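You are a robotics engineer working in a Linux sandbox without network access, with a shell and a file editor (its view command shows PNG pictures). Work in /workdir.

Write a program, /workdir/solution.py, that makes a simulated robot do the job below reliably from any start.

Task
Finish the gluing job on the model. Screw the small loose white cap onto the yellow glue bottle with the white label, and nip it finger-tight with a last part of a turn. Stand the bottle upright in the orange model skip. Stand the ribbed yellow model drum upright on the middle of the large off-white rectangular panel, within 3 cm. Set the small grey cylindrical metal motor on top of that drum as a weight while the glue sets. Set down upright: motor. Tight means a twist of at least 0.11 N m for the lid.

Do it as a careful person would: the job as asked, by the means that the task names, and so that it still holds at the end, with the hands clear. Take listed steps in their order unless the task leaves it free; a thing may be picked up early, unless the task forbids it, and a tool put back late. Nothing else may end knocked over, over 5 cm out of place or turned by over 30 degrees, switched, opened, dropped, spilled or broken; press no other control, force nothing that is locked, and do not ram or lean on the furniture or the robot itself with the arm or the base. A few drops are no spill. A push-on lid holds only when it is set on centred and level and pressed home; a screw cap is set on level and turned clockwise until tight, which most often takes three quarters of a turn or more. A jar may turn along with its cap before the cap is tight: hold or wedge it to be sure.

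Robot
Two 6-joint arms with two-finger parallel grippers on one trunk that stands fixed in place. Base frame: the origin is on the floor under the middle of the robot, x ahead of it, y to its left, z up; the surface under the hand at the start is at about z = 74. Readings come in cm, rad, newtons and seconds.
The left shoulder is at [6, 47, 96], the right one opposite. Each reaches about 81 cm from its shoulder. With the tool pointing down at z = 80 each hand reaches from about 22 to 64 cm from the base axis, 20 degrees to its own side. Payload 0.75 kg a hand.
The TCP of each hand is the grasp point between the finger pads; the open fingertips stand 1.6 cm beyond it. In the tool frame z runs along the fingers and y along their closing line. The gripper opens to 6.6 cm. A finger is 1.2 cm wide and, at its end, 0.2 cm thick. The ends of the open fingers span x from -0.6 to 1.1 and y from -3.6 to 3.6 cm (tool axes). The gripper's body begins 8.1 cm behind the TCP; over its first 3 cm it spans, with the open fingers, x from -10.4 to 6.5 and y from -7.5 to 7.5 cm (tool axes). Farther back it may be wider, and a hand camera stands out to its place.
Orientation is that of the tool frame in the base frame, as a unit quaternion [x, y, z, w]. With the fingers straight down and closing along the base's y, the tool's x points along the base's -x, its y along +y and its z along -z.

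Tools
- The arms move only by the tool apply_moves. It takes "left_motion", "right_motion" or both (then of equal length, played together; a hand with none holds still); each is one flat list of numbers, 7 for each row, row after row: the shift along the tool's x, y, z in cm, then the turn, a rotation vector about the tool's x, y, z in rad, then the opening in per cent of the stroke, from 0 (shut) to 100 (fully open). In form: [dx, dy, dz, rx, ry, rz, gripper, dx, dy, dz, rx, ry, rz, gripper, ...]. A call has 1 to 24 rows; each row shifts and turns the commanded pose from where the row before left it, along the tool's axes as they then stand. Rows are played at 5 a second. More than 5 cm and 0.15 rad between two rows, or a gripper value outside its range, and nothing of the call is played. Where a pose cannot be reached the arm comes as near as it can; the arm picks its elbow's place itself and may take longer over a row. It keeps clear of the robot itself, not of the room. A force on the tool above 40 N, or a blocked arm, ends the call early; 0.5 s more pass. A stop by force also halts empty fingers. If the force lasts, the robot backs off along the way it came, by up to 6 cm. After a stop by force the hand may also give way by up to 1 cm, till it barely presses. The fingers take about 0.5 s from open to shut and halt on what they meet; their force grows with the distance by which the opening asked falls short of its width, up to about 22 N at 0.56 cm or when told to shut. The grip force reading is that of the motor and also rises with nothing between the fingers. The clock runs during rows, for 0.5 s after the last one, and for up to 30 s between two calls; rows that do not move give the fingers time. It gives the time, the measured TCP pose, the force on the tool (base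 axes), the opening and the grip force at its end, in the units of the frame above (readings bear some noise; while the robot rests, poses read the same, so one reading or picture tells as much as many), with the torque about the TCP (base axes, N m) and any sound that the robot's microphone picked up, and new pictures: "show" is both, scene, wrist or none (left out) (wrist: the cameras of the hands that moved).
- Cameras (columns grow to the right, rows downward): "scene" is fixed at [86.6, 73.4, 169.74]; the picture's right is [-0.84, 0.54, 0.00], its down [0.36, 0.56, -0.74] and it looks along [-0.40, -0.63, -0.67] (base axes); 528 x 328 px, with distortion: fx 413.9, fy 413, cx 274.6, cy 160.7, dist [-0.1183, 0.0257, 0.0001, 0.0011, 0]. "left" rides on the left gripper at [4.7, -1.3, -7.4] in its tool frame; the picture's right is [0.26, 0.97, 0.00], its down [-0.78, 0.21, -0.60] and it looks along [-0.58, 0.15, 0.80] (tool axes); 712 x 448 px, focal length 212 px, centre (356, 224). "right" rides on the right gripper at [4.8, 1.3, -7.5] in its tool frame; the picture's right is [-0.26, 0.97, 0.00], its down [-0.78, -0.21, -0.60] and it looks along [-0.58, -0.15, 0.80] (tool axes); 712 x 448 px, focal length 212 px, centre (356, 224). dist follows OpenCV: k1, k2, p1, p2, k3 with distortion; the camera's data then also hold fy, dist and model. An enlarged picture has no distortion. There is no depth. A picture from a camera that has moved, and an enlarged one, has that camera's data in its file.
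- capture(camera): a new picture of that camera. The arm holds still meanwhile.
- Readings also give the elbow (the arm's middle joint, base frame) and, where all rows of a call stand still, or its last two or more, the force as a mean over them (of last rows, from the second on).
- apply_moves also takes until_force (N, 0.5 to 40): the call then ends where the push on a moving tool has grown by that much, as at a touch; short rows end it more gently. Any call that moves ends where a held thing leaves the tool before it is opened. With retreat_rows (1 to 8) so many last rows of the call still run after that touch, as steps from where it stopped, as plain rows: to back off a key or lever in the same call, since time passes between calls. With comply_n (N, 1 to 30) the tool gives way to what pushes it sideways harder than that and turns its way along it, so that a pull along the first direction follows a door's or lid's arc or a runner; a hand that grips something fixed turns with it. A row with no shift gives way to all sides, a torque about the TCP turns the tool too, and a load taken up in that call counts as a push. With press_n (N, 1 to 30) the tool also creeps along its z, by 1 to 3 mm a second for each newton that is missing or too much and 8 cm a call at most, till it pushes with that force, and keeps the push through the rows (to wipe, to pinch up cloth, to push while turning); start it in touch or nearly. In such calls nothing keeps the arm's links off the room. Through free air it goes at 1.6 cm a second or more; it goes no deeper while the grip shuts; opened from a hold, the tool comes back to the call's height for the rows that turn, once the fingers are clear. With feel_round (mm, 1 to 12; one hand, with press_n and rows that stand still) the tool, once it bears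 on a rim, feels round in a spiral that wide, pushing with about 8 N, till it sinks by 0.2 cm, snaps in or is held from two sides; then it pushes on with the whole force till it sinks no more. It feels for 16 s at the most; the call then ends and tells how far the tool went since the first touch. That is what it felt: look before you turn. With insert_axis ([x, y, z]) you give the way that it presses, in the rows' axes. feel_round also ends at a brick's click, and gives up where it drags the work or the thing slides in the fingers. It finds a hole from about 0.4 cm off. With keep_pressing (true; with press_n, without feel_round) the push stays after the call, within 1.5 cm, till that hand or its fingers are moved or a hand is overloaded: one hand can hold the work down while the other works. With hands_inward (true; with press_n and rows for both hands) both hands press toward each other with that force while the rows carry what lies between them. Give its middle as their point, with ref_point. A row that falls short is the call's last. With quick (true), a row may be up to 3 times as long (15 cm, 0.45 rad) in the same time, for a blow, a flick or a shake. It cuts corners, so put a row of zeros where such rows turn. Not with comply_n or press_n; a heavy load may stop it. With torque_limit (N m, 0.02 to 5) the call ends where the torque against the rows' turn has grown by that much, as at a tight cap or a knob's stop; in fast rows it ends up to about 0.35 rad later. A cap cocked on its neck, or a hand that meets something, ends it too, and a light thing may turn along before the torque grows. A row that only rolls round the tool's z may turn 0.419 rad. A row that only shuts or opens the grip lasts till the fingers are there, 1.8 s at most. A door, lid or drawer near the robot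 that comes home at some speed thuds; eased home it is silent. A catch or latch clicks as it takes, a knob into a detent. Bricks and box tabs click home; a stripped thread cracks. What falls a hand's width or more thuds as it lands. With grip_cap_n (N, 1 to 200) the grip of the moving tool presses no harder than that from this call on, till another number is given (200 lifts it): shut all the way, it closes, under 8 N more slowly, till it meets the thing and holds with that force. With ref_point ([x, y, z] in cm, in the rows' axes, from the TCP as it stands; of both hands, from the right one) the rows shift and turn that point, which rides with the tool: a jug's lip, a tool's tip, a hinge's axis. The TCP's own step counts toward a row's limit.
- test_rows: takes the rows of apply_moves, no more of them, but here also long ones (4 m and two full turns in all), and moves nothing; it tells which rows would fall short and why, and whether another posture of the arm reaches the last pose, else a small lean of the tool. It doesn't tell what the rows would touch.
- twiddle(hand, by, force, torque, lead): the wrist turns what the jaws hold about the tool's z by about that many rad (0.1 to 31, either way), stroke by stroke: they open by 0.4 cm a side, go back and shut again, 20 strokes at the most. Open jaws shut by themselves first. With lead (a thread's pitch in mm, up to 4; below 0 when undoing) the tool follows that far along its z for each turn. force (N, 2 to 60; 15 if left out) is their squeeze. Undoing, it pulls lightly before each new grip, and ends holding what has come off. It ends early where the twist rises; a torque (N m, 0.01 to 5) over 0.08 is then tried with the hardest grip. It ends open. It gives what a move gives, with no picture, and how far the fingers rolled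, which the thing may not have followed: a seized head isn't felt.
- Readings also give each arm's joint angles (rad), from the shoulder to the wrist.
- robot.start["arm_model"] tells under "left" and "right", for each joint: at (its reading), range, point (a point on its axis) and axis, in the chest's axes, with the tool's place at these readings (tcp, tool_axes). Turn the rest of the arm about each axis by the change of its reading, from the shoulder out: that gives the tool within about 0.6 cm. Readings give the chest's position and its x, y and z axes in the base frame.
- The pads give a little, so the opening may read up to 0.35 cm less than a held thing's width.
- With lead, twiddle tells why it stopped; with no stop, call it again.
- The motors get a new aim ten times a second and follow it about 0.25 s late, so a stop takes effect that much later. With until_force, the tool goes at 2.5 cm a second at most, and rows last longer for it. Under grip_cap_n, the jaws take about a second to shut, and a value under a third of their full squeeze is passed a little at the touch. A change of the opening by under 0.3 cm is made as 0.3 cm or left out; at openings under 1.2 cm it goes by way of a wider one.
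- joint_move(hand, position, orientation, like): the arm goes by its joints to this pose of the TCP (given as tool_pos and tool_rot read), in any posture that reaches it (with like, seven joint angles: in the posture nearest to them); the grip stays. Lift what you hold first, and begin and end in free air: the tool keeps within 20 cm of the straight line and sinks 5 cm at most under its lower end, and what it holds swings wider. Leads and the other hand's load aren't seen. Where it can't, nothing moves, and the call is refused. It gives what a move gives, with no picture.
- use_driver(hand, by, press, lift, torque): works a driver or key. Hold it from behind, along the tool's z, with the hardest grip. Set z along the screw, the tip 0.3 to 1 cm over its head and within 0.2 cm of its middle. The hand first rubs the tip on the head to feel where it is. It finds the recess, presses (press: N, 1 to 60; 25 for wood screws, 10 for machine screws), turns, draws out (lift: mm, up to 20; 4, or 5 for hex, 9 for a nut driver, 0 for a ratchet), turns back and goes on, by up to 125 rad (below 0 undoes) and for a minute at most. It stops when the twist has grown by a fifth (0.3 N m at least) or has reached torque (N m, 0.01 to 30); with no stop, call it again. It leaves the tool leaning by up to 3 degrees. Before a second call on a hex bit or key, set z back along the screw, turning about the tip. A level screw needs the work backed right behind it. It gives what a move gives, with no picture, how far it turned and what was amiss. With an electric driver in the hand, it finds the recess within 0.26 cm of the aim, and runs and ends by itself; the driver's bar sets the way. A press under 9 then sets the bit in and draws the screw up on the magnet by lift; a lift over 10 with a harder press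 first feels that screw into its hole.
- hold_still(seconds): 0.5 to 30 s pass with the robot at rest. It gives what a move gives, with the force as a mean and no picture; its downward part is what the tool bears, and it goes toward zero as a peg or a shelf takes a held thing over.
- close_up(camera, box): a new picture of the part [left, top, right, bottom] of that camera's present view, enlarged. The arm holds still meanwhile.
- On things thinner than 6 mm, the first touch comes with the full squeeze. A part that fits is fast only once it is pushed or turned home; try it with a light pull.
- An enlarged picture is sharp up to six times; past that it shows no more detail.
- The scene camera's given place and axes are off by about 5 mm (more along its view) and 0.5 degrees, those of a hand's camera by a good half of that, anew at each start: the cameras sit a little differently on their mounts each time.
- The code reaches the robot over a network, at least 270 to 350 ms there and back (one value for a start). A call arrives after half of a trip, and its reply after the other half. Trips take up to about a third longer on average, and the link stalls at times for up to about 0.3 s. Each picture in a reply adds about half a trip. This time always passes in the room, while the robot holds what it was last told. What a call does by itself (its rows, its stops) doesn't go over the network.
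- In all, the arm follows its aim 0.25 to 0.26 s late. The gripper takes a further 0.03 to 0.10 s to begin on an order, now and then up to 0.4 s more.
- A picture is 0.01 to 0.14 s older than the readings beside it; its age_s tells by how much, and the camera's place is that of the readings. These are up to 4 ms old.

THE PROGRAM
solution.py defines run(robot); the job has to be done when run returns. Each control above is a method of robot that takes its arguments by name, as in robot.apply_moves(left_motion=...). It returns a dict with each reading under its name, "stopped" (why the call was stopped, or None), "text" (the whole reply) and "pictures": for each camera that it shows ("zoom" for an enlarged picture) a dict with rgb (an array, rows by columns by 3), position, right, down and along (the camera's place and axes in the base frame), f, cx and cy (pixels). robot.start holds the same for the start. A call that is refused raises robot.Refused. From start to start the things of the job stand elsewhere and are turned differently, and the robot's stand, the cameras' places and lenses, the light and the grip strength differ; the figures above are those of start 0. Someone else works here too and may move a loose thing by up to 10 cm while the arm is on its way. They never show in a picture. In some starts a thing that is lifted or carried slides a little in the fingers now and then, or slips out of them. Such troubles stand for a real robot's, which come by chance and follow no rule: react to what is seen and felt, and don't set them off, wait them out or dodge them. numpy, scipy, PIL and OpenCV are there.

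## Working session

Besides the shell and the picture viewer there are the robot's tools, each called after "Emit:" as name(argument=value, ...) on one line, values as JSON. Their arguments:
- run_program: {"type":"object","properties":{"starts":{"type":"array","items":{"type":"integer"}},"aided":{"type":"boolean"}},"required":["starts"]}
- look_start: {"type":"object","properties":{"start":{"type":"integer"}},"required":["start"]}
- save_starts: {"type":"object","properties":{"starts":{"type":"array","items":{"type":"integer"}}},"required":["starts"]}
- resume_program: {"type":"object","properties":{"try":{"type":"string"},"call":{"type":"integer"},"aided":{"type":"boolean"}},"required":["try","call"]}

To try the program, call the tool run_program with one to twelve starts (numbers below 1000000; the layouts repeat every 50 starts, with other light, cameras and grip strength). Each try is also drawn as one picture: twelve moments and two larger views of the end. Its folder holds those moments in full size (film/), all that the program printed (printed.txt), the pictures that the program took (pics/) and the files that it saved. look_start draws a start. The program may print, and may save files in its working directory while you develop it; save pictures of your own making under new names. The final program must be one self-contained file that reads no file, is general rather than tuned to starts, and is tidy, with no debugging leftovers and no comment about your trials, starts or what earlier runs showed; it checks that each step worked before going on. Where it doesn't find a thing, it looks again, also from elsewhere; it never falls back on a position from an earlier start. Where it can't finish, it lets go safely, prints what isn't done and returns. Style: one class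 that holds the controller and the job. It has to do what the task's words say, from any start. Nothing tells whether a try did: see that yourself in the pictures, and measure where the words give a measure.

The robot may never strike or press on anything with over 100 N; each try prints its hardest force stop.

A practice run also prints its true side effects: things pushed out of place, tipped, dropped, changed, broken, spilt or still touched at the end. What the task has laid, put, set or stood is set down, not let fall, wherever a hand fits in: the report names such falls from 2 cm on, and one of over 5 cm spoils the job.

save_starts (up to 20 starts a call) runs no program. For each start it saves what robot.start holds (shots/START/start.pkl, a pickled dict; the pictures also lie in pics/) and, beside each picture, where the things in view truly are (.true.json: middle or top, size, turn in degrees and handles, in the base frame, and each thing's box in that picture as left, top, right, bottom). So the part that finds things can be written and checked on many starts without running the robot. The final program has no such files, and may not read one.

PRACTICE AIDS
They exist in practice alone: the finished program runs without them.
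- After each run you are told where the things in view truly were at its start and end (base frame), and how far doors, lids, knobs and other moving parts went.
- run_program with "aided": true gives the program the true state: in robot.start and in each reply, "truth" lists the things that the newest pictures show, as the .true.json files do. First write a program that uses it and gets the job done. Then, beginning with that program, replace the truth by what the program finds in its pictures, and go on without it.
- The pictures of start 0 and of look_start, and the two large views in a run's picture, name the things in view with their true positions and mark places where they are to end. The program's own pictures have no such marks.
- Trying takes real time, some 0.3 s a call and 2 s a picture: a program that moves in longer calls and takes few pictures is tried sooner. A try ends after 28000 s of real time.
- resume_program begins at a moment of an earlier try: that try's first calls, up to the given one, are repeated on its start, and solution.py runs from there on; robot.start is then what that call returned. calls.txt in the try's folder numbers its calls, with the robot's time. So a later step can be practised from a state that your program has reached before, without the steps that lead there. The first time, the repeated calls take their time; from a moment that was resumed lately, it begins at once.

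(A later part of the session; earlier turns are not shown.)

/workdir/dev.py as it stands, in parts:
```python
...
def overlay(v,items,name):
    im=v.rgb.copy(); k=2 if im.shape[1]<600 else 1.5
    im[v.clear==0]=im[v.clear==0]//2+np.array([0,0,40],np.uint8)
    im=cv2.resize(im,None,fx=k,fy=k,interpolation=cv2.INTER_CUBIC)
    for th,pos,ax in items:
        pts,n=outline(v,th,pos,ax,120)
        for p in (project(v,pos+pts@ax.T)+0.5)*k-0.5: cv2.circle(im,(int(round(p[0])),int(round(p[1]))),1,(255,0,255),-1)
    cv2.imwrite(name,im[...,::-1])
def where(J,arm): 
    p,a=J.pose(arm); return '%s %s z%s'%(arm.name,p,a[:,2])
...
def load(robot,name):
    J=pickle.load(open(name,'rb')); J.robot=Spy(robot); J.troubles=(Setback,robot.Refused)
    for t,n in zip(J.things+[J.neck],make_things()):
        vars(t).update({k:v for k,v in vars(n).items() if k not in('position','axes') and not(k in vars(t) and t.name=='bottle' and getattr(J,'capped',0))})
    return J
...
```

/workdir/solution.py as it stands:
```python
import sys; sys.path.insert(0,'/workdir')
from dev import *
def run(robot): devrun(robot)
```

Emit:
run_program(starts=[156,157,158,160,161,165,166,167,168,169], aided=true)

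```text
start 156: the program ran to its end; ended at 499 s after 278 calls; force stops 3, the hardest at 40 N; side effects: none; picture: runs/071_start156/film.png
truly, at the start (base frame, cm): glue bottle middle [47.5, -5.7, 78.9], turned -99.0 degrees; model skip middle [58.0, -19.5, 76.3], turned 0.0 degrees; yellow model drum middle [32.1, -10.7, 77.1], turned 85.0 degrees; spare floor panel middle [35.2, 15.8, 74.4], turned -59.0 degrees; drive motor middle [40.4, -10.4, 76.8], turned -52.0 degrees; lid middle [49.0, 2.0, 74.8], turned -90.0 degrees; stray screw middle [53.0, 15.5, 74.2], turned -35.0 degrees; model timber middle [63.5, -33.8, 74.7], turned -85.0 degrees; model timber middle [66.0, -27.5, 74.7], turned -104.0 degrees; spare wheel middle [57.0, -44.5, 75.1], turned -90.0 degrees; model timber middle [65.0, -36.0, 74.7], turned -86.0 degrees; cup of nuts middle [70.5, -18.5, 77.0], turned -90.0 degrees; yellow duster middle [67.3, -4.4, 74.0], its own corners [[57.3, 6.0, 74.1], [56.7, -13.8, 74.1], [76.6, -14.4, 74.2], [77.2, 5.3, 74.1]], 100% lying open; paint brush middle [66.4, 9.1, 74.5], turned 5.0 degrees
truly, at the end (base frame, cm): glue bottle middle [58.2, -19.4, 79.3], turned -101.0 degrees; model skip middle [58.0, -19.5, 76.3], turned 0.0 degrees; yellow model drum middle [35.9, 15.0, 77.9], turned 104.0 degrees; spare floor panel middle [35.2, 15.8, 74.4], turned -59.0 degrees; drive motor middle [36.1, 15.0, 83.9], turned -39.0 degrees; near cab door middle [27.5, -74.5, 89.9], turned to 0.0 degrees (shut 0.0, open 80.0); stray screw middle [51.4, 34.3, 74.2], turned -111.0 degrees; stray screw middle [53.2, -25.7, 74.2], turned -106.0 degrees; spare wheel middle [57.0, -44.5, 75.1], turned -90.0 degrees; far cab door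 middle [44.9, -74.5, 89.9], turned to 0.0 degrees (shut 0.0, open 80.0); loading ramp middle [57.0, 47.7, 74.6], turned -90.0 degrees; lid middle [58.2, -19.4, 83.7], turned -131.0 degrees; truck front wheels middle [36.2, -76.5, 78.3], turned to -0.0 degrees (shut 0.0, open 360.0); green battery middle [58.0, -55.0, 75.0], turned -86.0 degrees; model truck middle [36.2, -95.7, 88.5], turned -90.0 degrees
truly, parts that move: near cab door turns from 0 (shut) to 80 (open) degrees: 0 at the start, 0 to 0 on the way, 0 at the end; far cab door turns from 0 (shut) to 80 (open) degrees: 0 at the start, 0 to 0 on the way, 0 at the end; truck front wheels turns from 0 (shut) to 360 (open) degrees: -0 at the start, -0 to -0 on the way, -0 at the end
bottle r l10 c0.7 [47. -6.]>[36. -4.] | cap r l20 c2.3 [49.  2.]>[ 38. -18.] | !! pick_up @44: the right arm stopped: stopped in row 3 (right hand): the force on the tool passed its limit at 40 N (the readings are from after the stop); the commanded pose is now the measured one | !! take_stock @45: the right arm stopped: stopped in row 3 (right hand): the force on the tool passed its limit at 40 N (the readings are from after the stop); the commanded pose is now the measured one | !! take_stock @46: the right arm stopped: stopped in row 3 (right hand): the force on the tool passed its limit at 40 N (the readings are from after the stop); the commanded pose is now the measured one | take_stock@67 | cap r l20 c2.2 [49.  2.]>[ 38. -18.] | set_cap_on@127 | tighten@165 cap-284 bottle0 T0.55 | bottle r l10 c0.5 [36. -4.]>[ 58. -20.] | drum l l20 c1.3 [ 32. -11.]>[35. 16.] | motor l l28 c2.3 [ 40. -10.]>[35. 16.] | take_stock@278
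open: []

start 157: the program ran to its end; ended at 386 s after 223 calls; force stops 0; side effects: none; picture: runs/071_start157/film.png
truly, at the start (base frame, cm): glue bottle middle [43.2, -12.4, 78.9], turned 175.0 degrees; model skip middle [58.0, -24.5, 76.3], turned 0.0 degrees; yellow model drum middle [33.8, -13.0, 77.1], turned -20.0 degrees; spare floor panel middle [35.2, 15.4, 74.4], turned -165.0 degrees; drive motor middle [29.1, -1.8, 76.8], turned -137.0 degrees; lid middle [49.0, -3.0, 74.8], turned -90.0 degrees; paint brush middle [66.4, 4.1, 74.5], turned 5.0 degrees; paint stirrer middle [69.1, 8.4, 74.4], turned -10.0 degrees; yellow duster middle [67.3, -9.4, 74.0], its own corners [[57.3, 1.0, 74.1], [56.7, -18.8, 74.1], [76.6, -19.4, 74.2], [77.2, 0.3, 74.1]], 100% lying open
truly, at the end (base frame, cm): glue bottle middle [57.9, -24.3, 79.3], turned 159.0 degrees; model skip middle [58.0, -24.5, 76.3], turned 0.0 degrees; yellow model drum middle [35.4, 14.8, 77.9], turned 27.0 degrees; spare floor panel middle [35.2, 15.4, 74.4], turned -165.0 degrees; drive motor middle [35.5, 14.7, 83.9], turned -121.0 degrees; stray screw middle [51.4, 29.3, 74.2], turned -111.0 degrees; stray screw middle [53.2, -30.7, 74.2], turned -106.0 degrees; lid middle [57.9, -24.3, 83.7], turned -141.0 degrees; loading ramp middle [57.0, 42.7, 74.6], turned -90.0 degrees; spare wheel middle [57.0, -49.5, 75.1], turned -90.0 degrees
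truly, parts that move: near cab door turns from 0 (shut) to 80 (open) degrees: 0 at the start, 0 to 0 on the way, 0 at the end
cap r l10 c1.4 [48. -3.]>[ 38. -22.] | set_cap_on@78 | tighten@115 cap-338 bottle1 T0.57 | bottle r l0 c0.0 [ 43. -13.]>[ 57. -25.] | drum l l28 c2.3 [ 33. -13.]>[34. 15.] | motor l l0 c0.0 [28. -2.]>[34. 15.] | take_stock@223
open: []

start 158: the program ran to its end; ended at 529 s after 309 calls; force stops 0; side effects: none; picture: runs/071_start158/film.png
truly, at the start (base frame, cm): glue bottle middle [44.9, -1.9, 78.9], turned -149.0 degrees; model skip middle [63.0, -14.5, 76.3], turned 0.0 degrees; yellow model drum middle [52.0, -15.7, 77.1], turned 133.0 degrees; spare floor panel middle [49.1, 19.9, 74.4], turned -82.0 degrees; drive motor middle [36.9, -3.7, 76.8], turned 177.0 degrees; lid middle [54.0, 7.0, 74.8], turned -90.0 degrees
truly, at the end (base frame, cm): glue bottle middle [63.4, -14.6, 79.3], turned -178.0 degrees; model skip middle [63.0, -14.5, 76.3], turned 0.0 degrees; yellow model drum middle [49.4, 19.6, 77.9], turned -178.0 degrees; spare floor panel middle [49.1, 19.9, 74.4], turned -81.0 degrees; drive motor middle [49.4, 19.6, 83.9], turned -161.0 degrees; near cab door middle [32.5, -69.5, 89.9], turned to 0.0 degrees (shut 0.0, open 80.0); far cab door middle [49.9, -69.5, 89.9], turned to 0.0 degrees (shut 0.0, open 80.0); truck front wheels middle [41.2, -71.5, 78.3], turned to -0.0 degrees (shut 0.0, open 360.0); model truck middle [41.2, -90.7, 88.5], turned -90.0 degrees; stray screw middle [59.1, -33.1, 74.2], turned 20.0 degrees
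truly, parts that move: near cab door turns from 0 (shut) to 80 (open) degrees: 0 at the start, 0 to 0 on the way, 0 at the end; truck front wheels turns from 0 (shut) to 360 (open) degrees: -0 at the start, -0 to -0 on the way, -0 at the end; far cab door turns from 0 (shut) to 80 (open) degrees: 0 at the start, 0 to 0 on the way, 0 at the end
bottle l l20 c1.1 [45. -2.]>[38. 14.] | cap l l10 c1.5 [54.  7.]>[38. 26.] | set_cap_on@100 | tighten@137 cap-287 bottle-1 T0.50 | bottle r l42 c2.2 [38. 14.]>[ 63. -15.] | drum r l10 c0.6 [ 52. -16.]>[36.  4.] | drum l l0 c0.0 [36.  4.]>[49. 20.] | motor l l10 c0.5 [37. -4.]>[49. 20.] | !! pick_up @236: the motor has slid in the fingers | take_stock@262 | motor l l10 c0.5 [37. -4.]>[49. 20.] | take_stock@309
open: []

start 160: the program ran to its end; ended at 445 s after 255 calls; force stops 0; side effects: none; picture: runs/071_start160/film.png
truly, at the start (base frame, cm): glue bottle middle [43.3, -2.4, 78.9], turned -82.0 degrees; model skip middle [58.0, -24.5, 76.3], turned 0.0 degrees; yellow model drum middle [27.0, -25.4, 77.1], turned -7.0 degrees; spare floor panel middle [41.7, 10.8, 74.4], turned 10.0 degrees; drive motor middle [42.2, -13.3, 76.8], turned 131.0 degrees; lid middle [49.0, -3.0, 74.8], turned -90.0 degrees; spare wheel middle [57.0, -49.5, 75.1], turned -90.0 degrees; stray screw middle [53.0, 10.5, 74.2], turned -35.0 degrees; model timber middle [63.5, -38.8, 74.7], turned -85.0 degrees; model timber middle [65.0, -41.0, 74.7], turned -86.0 degrees; model timber middle [66.0, -32.5, 74.7], turned -104.0 degrees; green battery middle [58.0, -60.0, 75.0], turned -86.0 degrees; model pallet middle [67.5, -50.5, 74.5], turned -99.0 degrees; cup of nuts middle [70.5, -23.5, 77.0], turned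 -90.0 degrees; far cab door middle [44.9, -79.5, 89.9], turned to 0.0 degrees (shut 0.0, open 80.0); paint brush middle [66.4, 4.1, 74.5], turned 5.0 degrees
truly, at the end (base frame, cm): glue bottle middle [57.9, -24.4, 79.3], turned -106.0 degrees; model skip middle [58.0, -24.5, 76.3], turned 0.0 degrees; yellow model drum middle [41.5, 10.6, 77.9], turned -70.0 degrees; spare floor panel middle [41.7, 10.8, 74.4], turned 10.0 degrees; drive motor middle [41.7, 10.8, 83.9], turned 147.0 degrees; stray screw middle [53.2, -30.7, 74.2], turned -106.0 degrees; lid middle [57.9, -24.4, 83.7], turned -178.0 degrees; near cab door middle [27.5, -79.5, 89.9], turned to 0.0 degrees (shut 0.0, open 80.0); loading ramp middle [57.0, 42.7, 74.6], turned -90.0 degrees; spare wheel middle [57.0, -49.5, 75.1], turned -90.0 degrees
truly, parts that move: far cab door turns from 0 (shut) to 80 (open) degrees: 0 at the start, 0 to 0 on the way, 0 at the end; near cab door turns from 0 (shut) to 80 (open) degrees: 0 at the start, 0 to 0 on the way, 0 at the end
bottle r l10 c0.5 [44. -3.]>[38. -4.] | cap r l10 c1.2 [50. -3.]>[ 32. -14.] | set_cap_on@99 | tighten@143 cap-353 bottle2 T0.41 | bottle r l0 c0.2 [38. -4.]>[ 58. -25.] | drum r l35 c2.8 [ 28. -26.]>[42. 11.] | motor r l28 c2.2 [ 43. -14.]>[42. 11.] | take_stock@255
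open: []

start 161: the program ran to its end; ended at 448 s after 248 calls; force stops 0; side effects: none; picture: runs/071_start161/film.png
truly, at the start (base frame, cm): glue bottle middle [46.8, -15.1, 78.9], turned -157.0 degrees; model skip middle [58.0, -19.5, 76.3], turned 0.0 degrees; yellow model drum middle [39.8, -7.6, 77.1], turned 97.0 degrees; spare floor panel middle [35.7, 14.5, 74.4], turned -144.0 degrees; drive motor middle [44.4, -1.4, 76.8], turned 77.0 degrees; lid middle [49.0, 2.0, 74.8], turned -90.0 degrees; stray screw middle [54.1, -38.1, 74.2], turned 20.0 degrees; model timber middle [63.5, -33.8, 74.7], turned -85.0 degrees; model timber middle [66.0, -27.5, 74.7], turned -104.0 degrees; paint brush middle [66.4, 9.1, 74.5], turned 5.0 degrees; spare wheel middle [57.0, -44.5, 75.1], turned -90.0 degrees; model timber middle [65.0, -36.0, 74.7], turned -86.0 degrees; cup of nuts middle [70.5, -18.5, 77.0], turned -90.0 degrees
truly, at the end (base frame, cm): glue bottle middle [57.9, -19.5, 79.3], turned -167.0 degrees; model skip middle [58.0, -19.5, 76.3], turned 0.0 degrees; yellow model drum middle [36.1, 14.1, 77.9], turned 100.0 degrees; spare floor panel middle [35.7, 14.5, 74.4], turned -144.0 degrees; drive motor middle [36.2, 14.3, 83.9], turned 87.0 degrees; near cab door middle [27.5, -74.5, 89.9], turned to 0.0 degrees (shut 0.0, open 80.0); stray screw middle [53.2, -25.7, 74.2], turned -106.0 degrees; spare wheel middle [57.0, -44.5, 75.1], turned -90.0 degrees; far cab door middle [44.9, -74.5, 89.9], turned to 0.0 degrees (shut 0.0, open 80.0); loading ramp middle [57.0, 47.7, 74.6], turned -90.0 degrees; lid middle [57.9, -19.5, 83.7], turned 160.0 degrees; truck front wheels middle [36.2, -76.5, 78.3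], turned to -0.0 degrees (shut 0.0, open 360.0)
truly, parts that move: far cab door turns from 0 (shut) to 80 (open) degrees: 0 at the start, 0 to 0 on the way, 0 at the end; truck front wheels turns from 0 (shut) to 360 (open) degrees: -0 at the start, -0 to -0 on the way, -0 at the end; near cab door turns from 0 (shut) to 80 (open) degrees: 0 at the start, 0 to 0 on the way, 0 at the end
bottle r l0 c0.0 [ 47. -15.]>[30. -2.] | cap l l28 c2.5 [49.  2.]>[40.  4.] | set_cap_on@107 | tighten@138 cap-268 bottle-2 T0.43 | bottle r l10 c0.5 [30. -2.]>[ 58. -20.] | drum l l20 c1.9 [40. -8.]>[36. 14.] | motor l l20 c1.0 [44. -2.]>[36. 14.] | take_stock@248
open: []

start 165: the program ran to its end; ended at 508 s after 282 calls; force stops 0; side effects: none; picture: runs/071_start165/film.png
truly, at the start (base frame, cm): glue bottle middle [51.0, -7.8, 78.9], turned -103.0 degrees; model skip middle [63.0, -14.5, 76.3], turned 0.0 degrees; yellow model drum middle [54.8, 1.3, 77.1], turned -25.0 degrees; spare floor panel middle [48.6, 30.9, 74.4], turned 18.0 degrees; drive motor middle [44.3, -6.7, 76.8], turned -115.0 degrees; lid middle [54.0, 7.0, 74.8], turned -90.0 degrees
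truly, at the end (base frame, cm): glue bottle middle [63.2, -14.7, 79.3], turned -104.0 degrees; model skip middle [63.0, -14.5, 76.3], turned 0.0 degrees; yellow model drum middle [49.1, 30.6, 77.9], turned -1.0 degrees; spare floor panel middle [48.6, 30.9, 74.4], turned 18.0 degrees; drive motor middle [49.2, 30.7, 83.9], turned -80.0 degrees; near cab door middle [32.5, -69.5, 89.9], turned to 0.0 degrees (shut 0.0, open 80.0); far cab door middle [49.9, -69.5, 89.9], turned to 0.0 degrees (shut 0.0, open 80.0); stray screw middle [56.4, 39.3, 74.2], turned -111.0 degrees; truck front wheels middle [41.2, -71.5, 78.3], turned to -0.0 degrees (shut 0.0, open 360.0); model truck middle [41.2, -90.7, 88.5], turned -90.0 degrees; stray screw middle [59.1, -33.1, 74.2], turned 20.0 degrees
truly, parts that move: near cab door turns from 0 (shut) to 80 (open) degrees: 0 at the start, 0 to 0 on the way, 0 at the end; truck front wheels turns from 0 (shut) to 360 (open) degrees: -0 at the start, -0 to -0 on the way, -0 at the end; drill switch turns from 0 (shut) to 24 (open) degrees: -0 at the start, -0 to -0 on the way, -0 at the end; far cab door turns from 0 (shut) to 80 (open) degrees: 0 at the start, 0 to 0 on the way, 0 at the end
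bottle r l10 c0.9 [50. -8.]>[36.  4.] | cap l l20 c1.2 [53.  6.]>[44. 12.] | !! pick_up @51: the drum has been moved | take_stock@73 | cap l l20 c1.9 [53.  6.]>[42. 14.] | set_cap_on@138 | tighten@172 cap-271 bottle-4 T0.57 | bottle r l28 c1.5 [36.  4.]>[ 62. -15.] | drum l l10 c0.5 [45.  4.]>[48. 30.] | motor l l28 c1.6 [44. -7.]>[48. 30.] | take_stock@282
open: []

start 166: the program ran to its end; ended at 432 s after 253 calls; force stops 0; side effects: none; picture: runs/071_start166/film.png
truly, at the start (base frame, cm): glue bottle middle [48.1, 1.8, 78.9], turned 157.0 degrees; model skip middle [50.5, -10.0, 76.3], turned -77.0 degrees; yellow model drum middle [33.9, -14.2, 77.1], turned -34.0 degrees; spare floor panel middle [37.9, 27.0, 74.4], turned 5.0 degrees; drive motor middle [40.9, -1.3, 76.8], turned 149.0 degrees; lid middle [49.0, 7.0, 74.8], turned -90.0 degrees
truly, at the end (base frame, cm): glue bottle middle [50.6, -10.4, 79.3], turned 125.0 degrees; model skip middle [50.5, -10.0, 76.3], turned -77.0 degrees; yellow model drum middle [38.1, 27.0, 77.9], turned 7.0 degrees; spare floor panel middle [37.9, 27.0, 74.4], turned 5.0 degrees; drive motor middle [38.1, 27.0, 83.9], turned 171.0 degrees; near cab door middle [27.5, -69.5, 89.9], turned to 0.0 degrees (shut 0.0, open 80.0); far cab door middle [44.9, -69.5, 89.9], turned to 0.0 degrees (shut 0.0, open 80.0); truck front wheels middle [36.2, -71.5, 78.3], turned to -0.0 degrees (shut 0.0, open 360.0); stray screw middle [54.1, -33.1, 74.2], turned 20.0 degrees; model truck middle [36.2, -90.7, 88.5], turned -90.0 degrees; spare wheel middle [57.0, -39.5, 75.1], turned -90.0 degrees; lid middle [50.6, -10.4, 83.7], turned 115.0 degrees; green battery middle [58.0, -50.0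, 75.0], turned -86.0 degrees; stray screw middle [53.2, -20.7, 74.2], turned -106.0 degrees; stray screw middle [53.0, 20.5, 74.2], turned -35.0 degrees; loading ramp middle [57.0, 52.7, 74.6], turned -90.0 degrees
truly, parts that move: near cab door turns from 0 (shut) to 80 (open) degrees: 0 at the start, 0 to 0 on the way, 0 at the end; far cab door turns from 0 (shut) to 80 (open) degrees: 0 at the start, 0 to 0 on the way, 0 at the end; truck front wheels turns from 0 (shut) to 360 (open) degrees: -0 at the start, -0 to -0 on the way, -0 at the end
bottle l l20 c1.0 [48.  2.]>[34. 12.] | cap l l10 c0.5 [49.  7.]>[46. 14.] | set_cap_on@97 | tighten@122 cap-270 bottle-1 T0.41 | bottle r l28 c1.5 [34. 12.]>[ 51. -10.] | drum r l0 c0.0 [ 34. -14.]>[32.  2.] | drum l l0 c0.0 [32.  2.]>[38. 27.] | motor l l10 c0.7 [41. -1.]>[38. 27.] | take_stock@253
open: []

start 167: the program ran to its end; ended at 578 s after 338 calls; force stops 0; side effects: none; picture: runs/071_start167/film.png
truly, at the start (base frame, cm): glue bottle middle [45.9, -2.5, 78.9], turned 87.0 degrees; model skip middle [63.0, -24.5, 76.3], turned 0.0 degrees; yellow model drum middle [41.8, -19.2, 77.1], turned 127.0 degrees; spare floor panel middle [41.6, 14.3, 74.4], turned -25.0 degrees; drive motor middle [33.4, -13.3, 76.8], turned 163.0 degrees; lid middle [54.0, -3.0, 74.8], turned -90.0 degrees
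truly, at the end (base frame, cm): glue bottle middle [62.9, -24.5, 79.3], turned 57.0 degrees; model skip middle [63.0, -24.5, 76.3], turned 0.0 degrees; yellow model drum middle [42.0, 14.0, 77.9], turned 150.0 degrees; spare floor panel middle [41.6, 14.3, 74.4], turned -25.0 degrees; drive motor middle [41.9, 14.1, 83.9], turned -174.0 degrees; near cab door middle [32.5, -79.5, 89.9], turned to 0.0 degrees (shut 0.0, open 80.0); stray screw middle [56.4, 29.3, 74.2], turned -111.0 degrees; stray screw middle [58.2, -30.7, 74.2], turned -106.0 degrees; lid middle [62.9, -24.5, 83.7], turned -109.0 degrees
truly, parts that move: near cab door turns from 0 (shut) to 80 (open) degrees: 0 at the start, 0 to 0 on the way, 0 at the end
bottle r l10 c0.6 [45. -2.]>[38. -4.] | cap r l28 c2.3 [54. -3.]>[ 48. -10.] | set_cap_on@103 | tighten@141 cap-356 bottle-2 T0.42 | bottle r l10 c0.8 [38. -4.]>[ 62. -24.] | drum r l0 c0.0 [ 41. -19.]>[36.  0.] | drum l l0 c0.2 [36.  0.]>[41. 15.] | motor l l28 c1.7 [ 33. -13.]>[41. 15.] | !! pick_up @236: the motor is not where it was | take_stock@258 | motor l l28 c1.7 [ 33. -13.]>[41. 15.] | !! pick_up @267: the motor is not where it was | take_stock@289 | motor l l28 c1.7 [ 33. -13.]>[41. 15.] | take_stock@338
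open: []

start 168: the program ran to its end; ended at 475 s after 269 calls; force stops 0; side effects: none; picture: runs/071_start168/film.png
truly, at the start (base frame, cm): glue bottle middle [48.2, -18.9, 78.9], turned -65.0 degrees; model skip middle [58.0, -19.5, 76.3], turned 0.0 degrees; yellow model drum middle [33.5, -24.1, 77.1], turned 10.0 degrees; spare floor panel middle [32.0, 17.0, 74.4], turned -91.0 degrees; drive motor middle [49.5, -6.8, 76.8], turned -67.0 degrees; lid middle [49.0, 2.0, 74.8], turned -90.0 degrees; spare wheel middle [57.0, -44.5, 75.1], turned -90.0 degrees; model timber middle [63.5, -33.8, 74.7], turned -85.0 degrees
truly, at the end (base frame, cm): glue bottle middle [58.0, -19.4, 79.3], turned -58.0 degrees; model skip middle [58.0, -19.5, 76.3], turned 0.0 degrees; yellow model drum middle [32.1, 16.7, 77.9], turned 47.0 degrees; spare floor panel middle [32.0, 17.0, 74.4], turned -91.0 degrees; drive motor middle [32.0, 16.7, 83.9], turned -41.0 degrees; near cab door middle [27.5, -74.5, 89.9], turned to 0.0 degrees (shut 0.0, open 80.0); stray screw middle [51.4, 34.3, 74.2], turned -111.0 degrees; far cab door middle [44.9, -74.5, 89.9], turned to 0.0 degrees (shut 0.0, open 80.0); stray screw middle [53.2, -25.7, 74.2], turned -106.0 degrees; spare wheel middle [57.0, -44.5, 75.1], turned -90.0 degrees; loading ramp middle [57.0, 47.7, 74.6], turned -90.0 degrees; lid middle [58.0, -19.4, 83.7], turned -106.0 degrees; truck front wheels middle [36.2, -76.5, 78.3], turned to -0.0 degrees (shut 0.0, open 360.0)
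truly, parts that move: near cab door turns from 0 (shut) to 80 (open) degrees: 0 at the start, 0 to 0 on the way, 0 at the end; far cab door turns from 0 (shut) to 80 (open) degrees: 0 at the start, 0 to 0 on the way, 0 at the end; truck front wheels turns from 0 (shut) to 360 (open) degrees: -0 at the start, -0 to -0 on the way, -0 at the end
bottle r l0 c0.1 [ 48. -19.]>[40. -6.] | cap l l28 c2.0 [49.  2.]>[ 32. -14.] | set_cap_on@105 | tighten@139 cap-267 bottle-3 T0.46 | bottle r l10 c0.5 [40. -6.]>[ 58. -19.] | drum r l0 c0.0 [ 34. -24.]>[32.  0.] | drum l l0 c0.0 [32.  0.]>[32. 17.] | motor r l35 c2.2 [50. -7.]>[32. 16.] | take_stock@269
open: []

start 169: the program ran to its end; ended at 532 s after 326 calls; force stops 0; side effects: none; picture: runs/071_start169/film.png
truly, at the start (base frame, cm): glue bottle middle [41.1, -1.5, 78.9], turned 161.0 degrees; model skip middle [51.7, -11.7, 76.3], turned 96.0 degrees; yellow model drum middle [31.1, -6.3, 77.1], turned -159.0 degrees; spare floor panel middle [39.1, 28.6, 74.4], turned -25.0 degrees; drive motor middle [28.3, 13.4, 76.8], turned 136.0 degrees; lid middle [49.0, 7.0, 74.8], turned -90.0 degrees; model timber middle [66.0, -22.5, 74.7], turned -104.0 degrees; model timber middle [63.5, -28.8, 74.7], turned -85.0 degrees; spare wheel middle [57.0, -39.5, 75.1], turned -90.0 degrees; cup of nuts middle [70.5, -13.5, 77.0], turned -90.0 degrees
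truly, at the end (base frame, cm): glue bottle middle [51.8, -11.8, 79.3], turned 132.0 degrees; model skip middle [51.7, -11.7, 76.3], turned 96.0 degrees; yellow model drum middle [39.2, 28.6, 77.9], turned -123.0 degrees; spare floor panel middle [39.1, 28.6, 74.4], turned -25.0 degrees; drive motor middle [39.2, 28.5, 83.9], turned 165.0 degrees; near cab door middle [27.5, -69.5, 89.9], turned to 0.0 degrees (shut 0.0, open 80.0); far cab door middle [44.9, -69.5, 89.9], turned to 0.0 degrees (shut 0.0, open 80.0); stray screw middle [54.1, -33.1, 74.2], turned 20.0 degrees; truck front wheels middle [36.2, -71.5, 78.3], turned to -0.0 degrees (shut 0.0, open 360.0); model truck middle [36.2, -90.7, 88.5], turned -90.0 degrees; spare wheel middle [57.0, -39.5, 75.1], turned -90.0 degrees; lid middle [51.8, -11.8, 83.7], turned -32.0 degrees; green battery middle [58.0, -50.0, 75.0], turned -86.0 degrees; stray screw middle [53.0, 20.5, 74.2], turned -35.0 degrees; loading ramp middle [57.0, 52.7, 74.6], turned -90.0 degrees
truly, parts that move: near cab door turns from 0 (shut) to 80 (open) degrees: 0 at the start, 0 to 0 on the way, 0 at the end; far cab door turns from 0 (shut) to 80 (open) degrees: 0 at the start, 0 to 0 on the way, 0 at the end; truck front wheels turns from 0 (shut) to 360 (open) degrees: -0 at the start, -0 to -0 on the way, -0 at the end; drill switch turns from 0 (shut) to 24 (open) degrees: -0 at the start, -0 to -0 on the way, -0 at the end
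bottle l l10 c0.7 [41. -2.]>[42. 14.] | cap l l10 c1.4 [49.  7.]>[52. 24.] | set_cap_on@103 | tighten@152 cap-338 bottle-7 T0.42 | bottle l l0 c0.0 [42. 14.]>[36.  4.] | bottle r l10 c0.5 [36.  4.]>[ 51. -12.] | drum l l10 c0.5 [31. -6.]>[39. 29.] | motor l l0 c0.0 [28. 13.]>[39. 29.] | !! carry @254: the motor has slid in the fingers | take_stock@285 | motor l l0 c0.0 [38. 18.]>[39. 29.] | take_stock@326
open: []
```

```bash
cd /workdir && cp job.py solution.py; grep -v "^  File\|^    [a-z~^]*[ :(].*)$\|Traceback\|~~" runs/071_start156/log.txt | sed -n 1,62p | cut -c1-190; echo ......; grep -n "transfer motor" -A9 runs/071_start167/log.txt | cut -c1-170 | grep -v "File\|Trace\|try"; ls runs/071_start167/*.pkl
```

```text
saved J022.pkl at call 22
== cap_bottle  call 22 t 35.5
== transfer bottle   call 22 t 35.5
   bottle r l10 c0.7 [47. -6.]>[36. -4.]
== pick_up bottle  call 22 t 35.5
  look 1 call 25 right [47.12 -5.45 87.64] shift [ 0.05  0.11 -0.15] 0.4deg
    seen bottle [47.35 -5.55 74.  ] d [0.09 0.02] true [47.5, -5.7, 78.9]
  look 2 call 28 right [47.5  -5.53 81.19] shift [ 0.05 -0.04 -0.19] 0.1deg
    seen bottle [47.26 -5.48 74.  ] d [-0.09  0.07] true [47.5, -5.7, 78.9]
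      truth 31 glue bottle [47.4, -5.6, 78.9] > [47.4, -5.5, 80.5] tilt 0
  look 3 call 32 right [47.16 -5.29 81.81] shift [-0.01  0.05  0.03] 0.1deg
    load bottle [ 1.05 -0.03  5.69] d [ 0.04 -0.03 -0.29] tilt [-0.35  0.22] z 76.02 true [75.7, 85.5] 0 score 0.14 w 3.87 all [0.45, 0.35, 0.22, 0.23, 0.2, 0.14]
== carry   call 32 t 70.0
      truth 33 glue bottle [47.4, -5.5, 80.6] > [36.4, -4.2, 80.0] tilt 0
  look 4 call 34 right [35.88 -4.03 81.17] shift [-0.2  -0.07 -0.13] 0.1deg
    load bottle [ 1.04 -0.03  5.67] d [-0.01 -0.   -0.03] tilt [ 0.56 -0.51] z 75.41 true [75.1, 84.9] 0 score 0.89 w 3.87 all [0.92, 0.89]
== set_down   call 34 t 74.2
  look 5 call 36 right [36.01 -4.07 80.38] shift [ 0.02 -0.05 -0.06] 0.1deg
    load bottle [ 1.04 -0.03  5.66] d [-0.   -0.   -0.01] tilt [0.33 0.11] z 74.62 true [74.3, 84.1] 1 score 0.89 w 3.87 all [0.88, 0.89]
  look 6 call 41 right [36.35 -3.53 88.44] shift [0.02 0.03 0.25] 0.2deg
    seen bottle [36.4  -3.59 74.  ] d [0.1  0.13] true [36.8, -3.8, 78.9]
saved J041.pkl at call 41
== cap_bottle  call 41 t 84.0
== transfer cap   call 41 t 84.0
   cap r l20 c2.3 [49.  2.]>[ 38. -18.]
== pick_up cap  call 41 t 84.0
      call 44 apply_moves STOP stopped in row 3 (right hand): the force on the tool passed its limit at 40 N (the readings are from after the stop); the commanded pose is now the measured on
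!! pick_up @44: the right arm stopped: stopped in row 3 (right hand): the force on the tool passed its limit at 40 N (the readings are from after the stop); the commanded pose is now the mea
           ~^^^^^^^^^^^^^
    self.reach_for(thing, grasp)
    self.travel(arm, position + hover, axes)
    self.move(arm, (position, axes))
    self.follow(arm, path, touch)
job.Setback: the right arm stopped: stopped in row 3 (right hand): the force on the tool passed its limit at 40 N (the readings are from after the stop); the commanded pose is now the measur
Setback: the right arm stopped: stopped in row 3 (right hand): the force on the tool passed its limit at 40 N (the readings are from after the stop); the commanded pose is now the measured o
saved J044.pkl at call 44
== take_stock  call 44 t 96.4
      call 45 apply_moves STOP stopped in row 3 (right hand): the force on the tool passed its limit at 40 N (the readings are from after the stop); the commanded pose is now the measured on
!! take_stock @45: the right arm stopped: stopped in row 3 (right hand): the force on the tool passed its limit at 40 N (the readings are from after the stop); the commanded pose is now the 
           ~^^^^^^^^^^^^^
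    self.clear_hands()
    self.park(arm)
    self.travel(arm, position, tool_axes(bearing(arm, position)))
    self.sweep(arm, last)
    self.follow(arm, joint_path(arm, arm.q, goal))
job.Setback: the right arm stopped: stopped in row 3 (right hand): the force on the tool passed its limit at 40 N (the readings are from after the stop); the commanded pose is now the measur
Setback: the right arm stopped: stopped in row 3 (right hand): the force on the tool passed its limit at 40 N (the readings are from after the stop); the commanded pose is now the measured o
saved J045.pkl at call 45
== take_stock  call 45 t 97.8
      call 46 apply_moves STOP stopped in row 3 (right hand): the force on the tool passed its limit at 40 N (the readings are from after the stop); the commanded pose is now the measured on
!! take_stock @46: the right arm stopped: stopped in row 3 (right hand): the force on the tool passed its limit at 40 N (the readings are from after the stop); the commanded pose is now the 
           ~^^^^^^^^^^^^^
    self.clear_hands()
    self.park(arm)
    self.travel(arm, position, tool_axes(bearing(arm, position)))
    self.sweep(arm, last)
    self.follow(arm, joint_path(arm, arm.q, goal))
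job.Setback: the right arm stopped: stopped in row 3 (right hand): the force on the tool passed its limit at 40 N (the readings are from after the stop); the commanded pose is now the measur
Setback: the right arm stopped: stopped in row 3 (right hand): the force on the tool passed its limit at 40 N (the readings are from after the stop); the commanded pose is now the measured o
saved J046.pkl at call 46
== take_stock  call 46 t 99.3
  look 7 call 49 left [ 26.9    9.01 100.92] shift [-0.36 -0.09  0.06] 0.2deg
......
173:== transfer motor   drum call 230 t 391.1
174-   motor l l28 c1.7 [ 33. -13.]>[41. 15.]
175-== pick_up motor  call 230 t 391.1
176-  look 45 call 234 left [ 32.82 -13.2   83.84] shift [-0.05 -0.18 -0.16] 0.1deg
177-    seen motor [ 32.85 -13.22  74.  ] d [ 0.04 -0.07] true [33.4, -13.3, 76.8]
178-  look 46 call 236 left [ 32.8  -12.85  78.8 ] shift [ 0.13  0.01 -0.17] 0.3deg
179-!! pick_up @236: the motor is not where it was
--
207:== transfer motor   drum call 258 t 438.3
208-   motor l l28 c1.7 [ 33. -13.]>[41. 15.]
209-== pick_up motor  call 258 t 438.3
210-  look 53 call 261 left [ 32.52 -13.    83.37] shift [-0.16 -0.14 -0.27] 0.4deg
211-    seen motor [ 32.85 -13.26  74.  ] d [ 0.04 -0.11] true [33.4, -13.3, 76.8]
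212-  look 54 call 267 left [ 32.64 -12.96  79.36] shift [0.07 0.05 0.  ] 0.2deg
213-!! pick_up @267: the motor is not where it was
--
241:== transfer motor   drum call 289 t 494.1
242-   motor l l28 c1.7 [ 33. -13.]>[41. 15.]
243-== pick_up motor  call 289 t 494.1
244-  look 61 call 292 left [ 32.54 -12.9   83.35] shift [-0.04 -0.05 -0.33] 0.3deg
245-    seen motor [ 32.84 -13.23  74.  ] d [ 0.03 -0.08] true [33.4, -13.3, 76.8]
246-  look 62 call 295 left [ 32.98 -13.14  79.43] shift [ 0.05 -0.02  0.1 ] 0.1deg
247-    seen motor [ 32.85 -13.15  74.  ] d [0.01 0.07] true [33.4, -13.3, 76.8]
248-      truth 298 drive motor [33.4, -13.3, 76.8] > [33.2, -13.1, 78.1] tilt 0
249-  look 63 call 299 left [ 32.6  -12.75  79.75] shift [-0.01 -0.01  0.01] 0.1deg
250-    load motor [1.9  0.   3.96] d [0. 0. 0.] tilt [0.43 0.34] z 75.36 true [75.4, 81.0] 0 score 0.14 w 3.55 all [0.54, 0.53, 0.53, 0.21, 0.16, 0.14]
runs/071_start167/J022.pkl
runs/071_start167/J043.pkl
runs/071_start167/J068.pkl
runs/071_start167/J153.pkl
runs/071_start167/J180.pkl
runs/071_start167/J206.pkl
runs/071_start167/J230.pkl
runs/071_start167/J236.pkl
runs/071_start167/J258.pkl
runs/071_start167/J267.pkl
runs/071_start167/J289.pkl
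runs/071_start167/J316.pkl
runs/071_start167/last236.pkl
runs/071_start167/last267.pkl
```

```bash
cd /workdir && python - <<'E'
from dev import *
for n in (41,44,45,46):
    J=pickle.load(open('runs/071_start156/J%03d.pkl'%n,'rb')); a=J.right; r=J.reading
    print(n,a.q,where(J,a),'F',r['right_contact_force'],'T',r['right_wrist_torque'],'elbow',r['right_elbow'],'left',r['left_contact_force'], 'band',a.band*100)
    if n==44: print(r['text'][:1500])
for n in (236,267):
    L=pickle.load(open('runs/071_start167/last%d.pkl'%n,'rb'))
    print([(a[1].name,a[2].round(1).tolist(),f.position.round(2).tolist(),round(float(f.score),2)) for a,f in L])
a,f=[x for x in L if x[0][1].name=='motor'][0]
overlay(a[0][0],[(a[1],f.position,f.axes)],'v/m.png')
E
ls runs/071_start156/film | head -20
```

```text
41 [ 0.96  0.57  1.35  0.03  1.   -0.31] right [36.35 -3.53 88.44] z[ 0.05  0.17 -0.98] F [-2.1, -1.8, -10.7] T [0.35, -0.28, 0.03] elbow [18.09, -29.6, 118.11] left [2.1, -0.6, 0.2] band [0.15 2.44 1.   0.15 0.47 0.19]
44 [ 0.85  0.99  0.61  0.07  1.16 -0.31] right [48.61  2.27 88.18] z[ 0.14  0.3  -0.94] F [-20.9, -22.6, -4.0] T [0.21, -0.31, -0.04] elbow [24.81, -25.8, 107.51] left [0.6, -1.0, 0.7] band [0.15 2.44 1.   0.15 0.47 0.19]
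time_s: 96.4
left_tool_pos: [23.87, 39.98, 100.43]
left_tool_rot: [0.183, 0.983, -0.008, 0.015]
left_contact_force: [0.6, -1.0, 0.7]
left_wrist_torque: [0.03, -0.01, 0.02]
left_grip_width: 6.59
left_grip_force: 0.1
left_joint angles: [0.363, -0.569, 0.0, 2.278, 0.01, 1.403, -0.009]
left_elbow: [-4.4, 51.0, 124.51]
right_tool_pos: [48.5, 3.13, 88.22]
right_tool_rot: [-0.531, 0.825, 0.085, 0.173]
right_contact_force: [-20.9, -22.6, -4.0]
right_wrist_torque: [0.21, -0.31, -0.04]
right_grip_width: 4.58
right_grip_force: 0.0
right_joint angles: [0.846, 0.988, 0.0, 0.609, 0.073, 1.164, -0.312]
right_elbow: [24.81, -25.8, 107.51]
right joints allow a turn about the tool's z of: [3.316, -2.618]
chest position: [0.01, 0.02, 95.99]
chest axes: [[1.0, 0.0, 0.0], [0.0, 1.0, 0.0], [0.0, 0.0, 1.0]]
stops so far: 1, the hardest at 40 N
stopped in row 3 (right hand): the force on the tool passed its limit at 40 N (the readings are from after the stop); the commanded pose is now the measured one
45 [ 0.84  0.95  0.65  0.07  1.18 -0.3 ] right [48.6   1.28 89.28] z[ 0.14  0.29 -0.95] F [-24.4, -25.8, -4.0] T [0.09, -0.22, -0.04] elbow [24.61, -26.31, 108.61] left [0.4, -0.3, 0.0] band [0.15 2.44 1.   0.15 0.47 0.19]
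46 [ 0.83  0.91  0.7   0.07  1.17 -0.3 ] right [48.5   0.47 89.77] z[ 0.13  0.28 -0.95] F [-23.5, -26.6, -3.7] T [0.25, -0.31, -0.06] elbow [24.4, -26.81, 109.7] left [1.4, -1.5, -0.9] band [0.15 2.44 1.   0.15 0.47 0.19]
[('bottle', [62.7, -24.3, 74.4], [62.71, -24.32, 74.4], nan), ('motor', [32.8, -13.2, 74.0], [32.92, -13.08, 74.0], 0.26), ('motor', [33.0, -13.0, 74.0], [32.92, -13.08, 74.0], 0.26), ('motor', [43.0, -20.2, 74.0], [42.9, -20.17, 74.0], 0.05), ('motor', [40.2, -18.0, 74.0], [40.41, -18.16, 74.0], 0.05), ('motor', [34.8, -22.2, 74.0], [34.85, -21.92, 74.0], 0.02)]
[('bottle', [62.5, -24.4, 74.4], [62.52, -24.35, 74.4], nan), ('motor', [32.8, -13.3, 74.0], [32.87, -13.18, 74.0], 0.36), ('motor', [33.0, -13.2, 74.0], [32.87, -13.18, 74.0], 0.36), ('motor', [39.8, -17.8, 74.0], [39.91, -18.01, 74.0], 0.01), ('motor', [34.5, -14.2, 74.0], [34.72, -14.9, 74.0], 0.11), ('motor', [38.0, -16.8, 74.0], [38.12, -18.07, 74.0], 0.07)]
00_0s.png
01_27s.png
02_64s.png
03_92s.png
04_119s.png
05_157s.png
06_184s.png
07_229s.png
08_285s.png
09_353s.png
10_417s.png
11_499s.png
```

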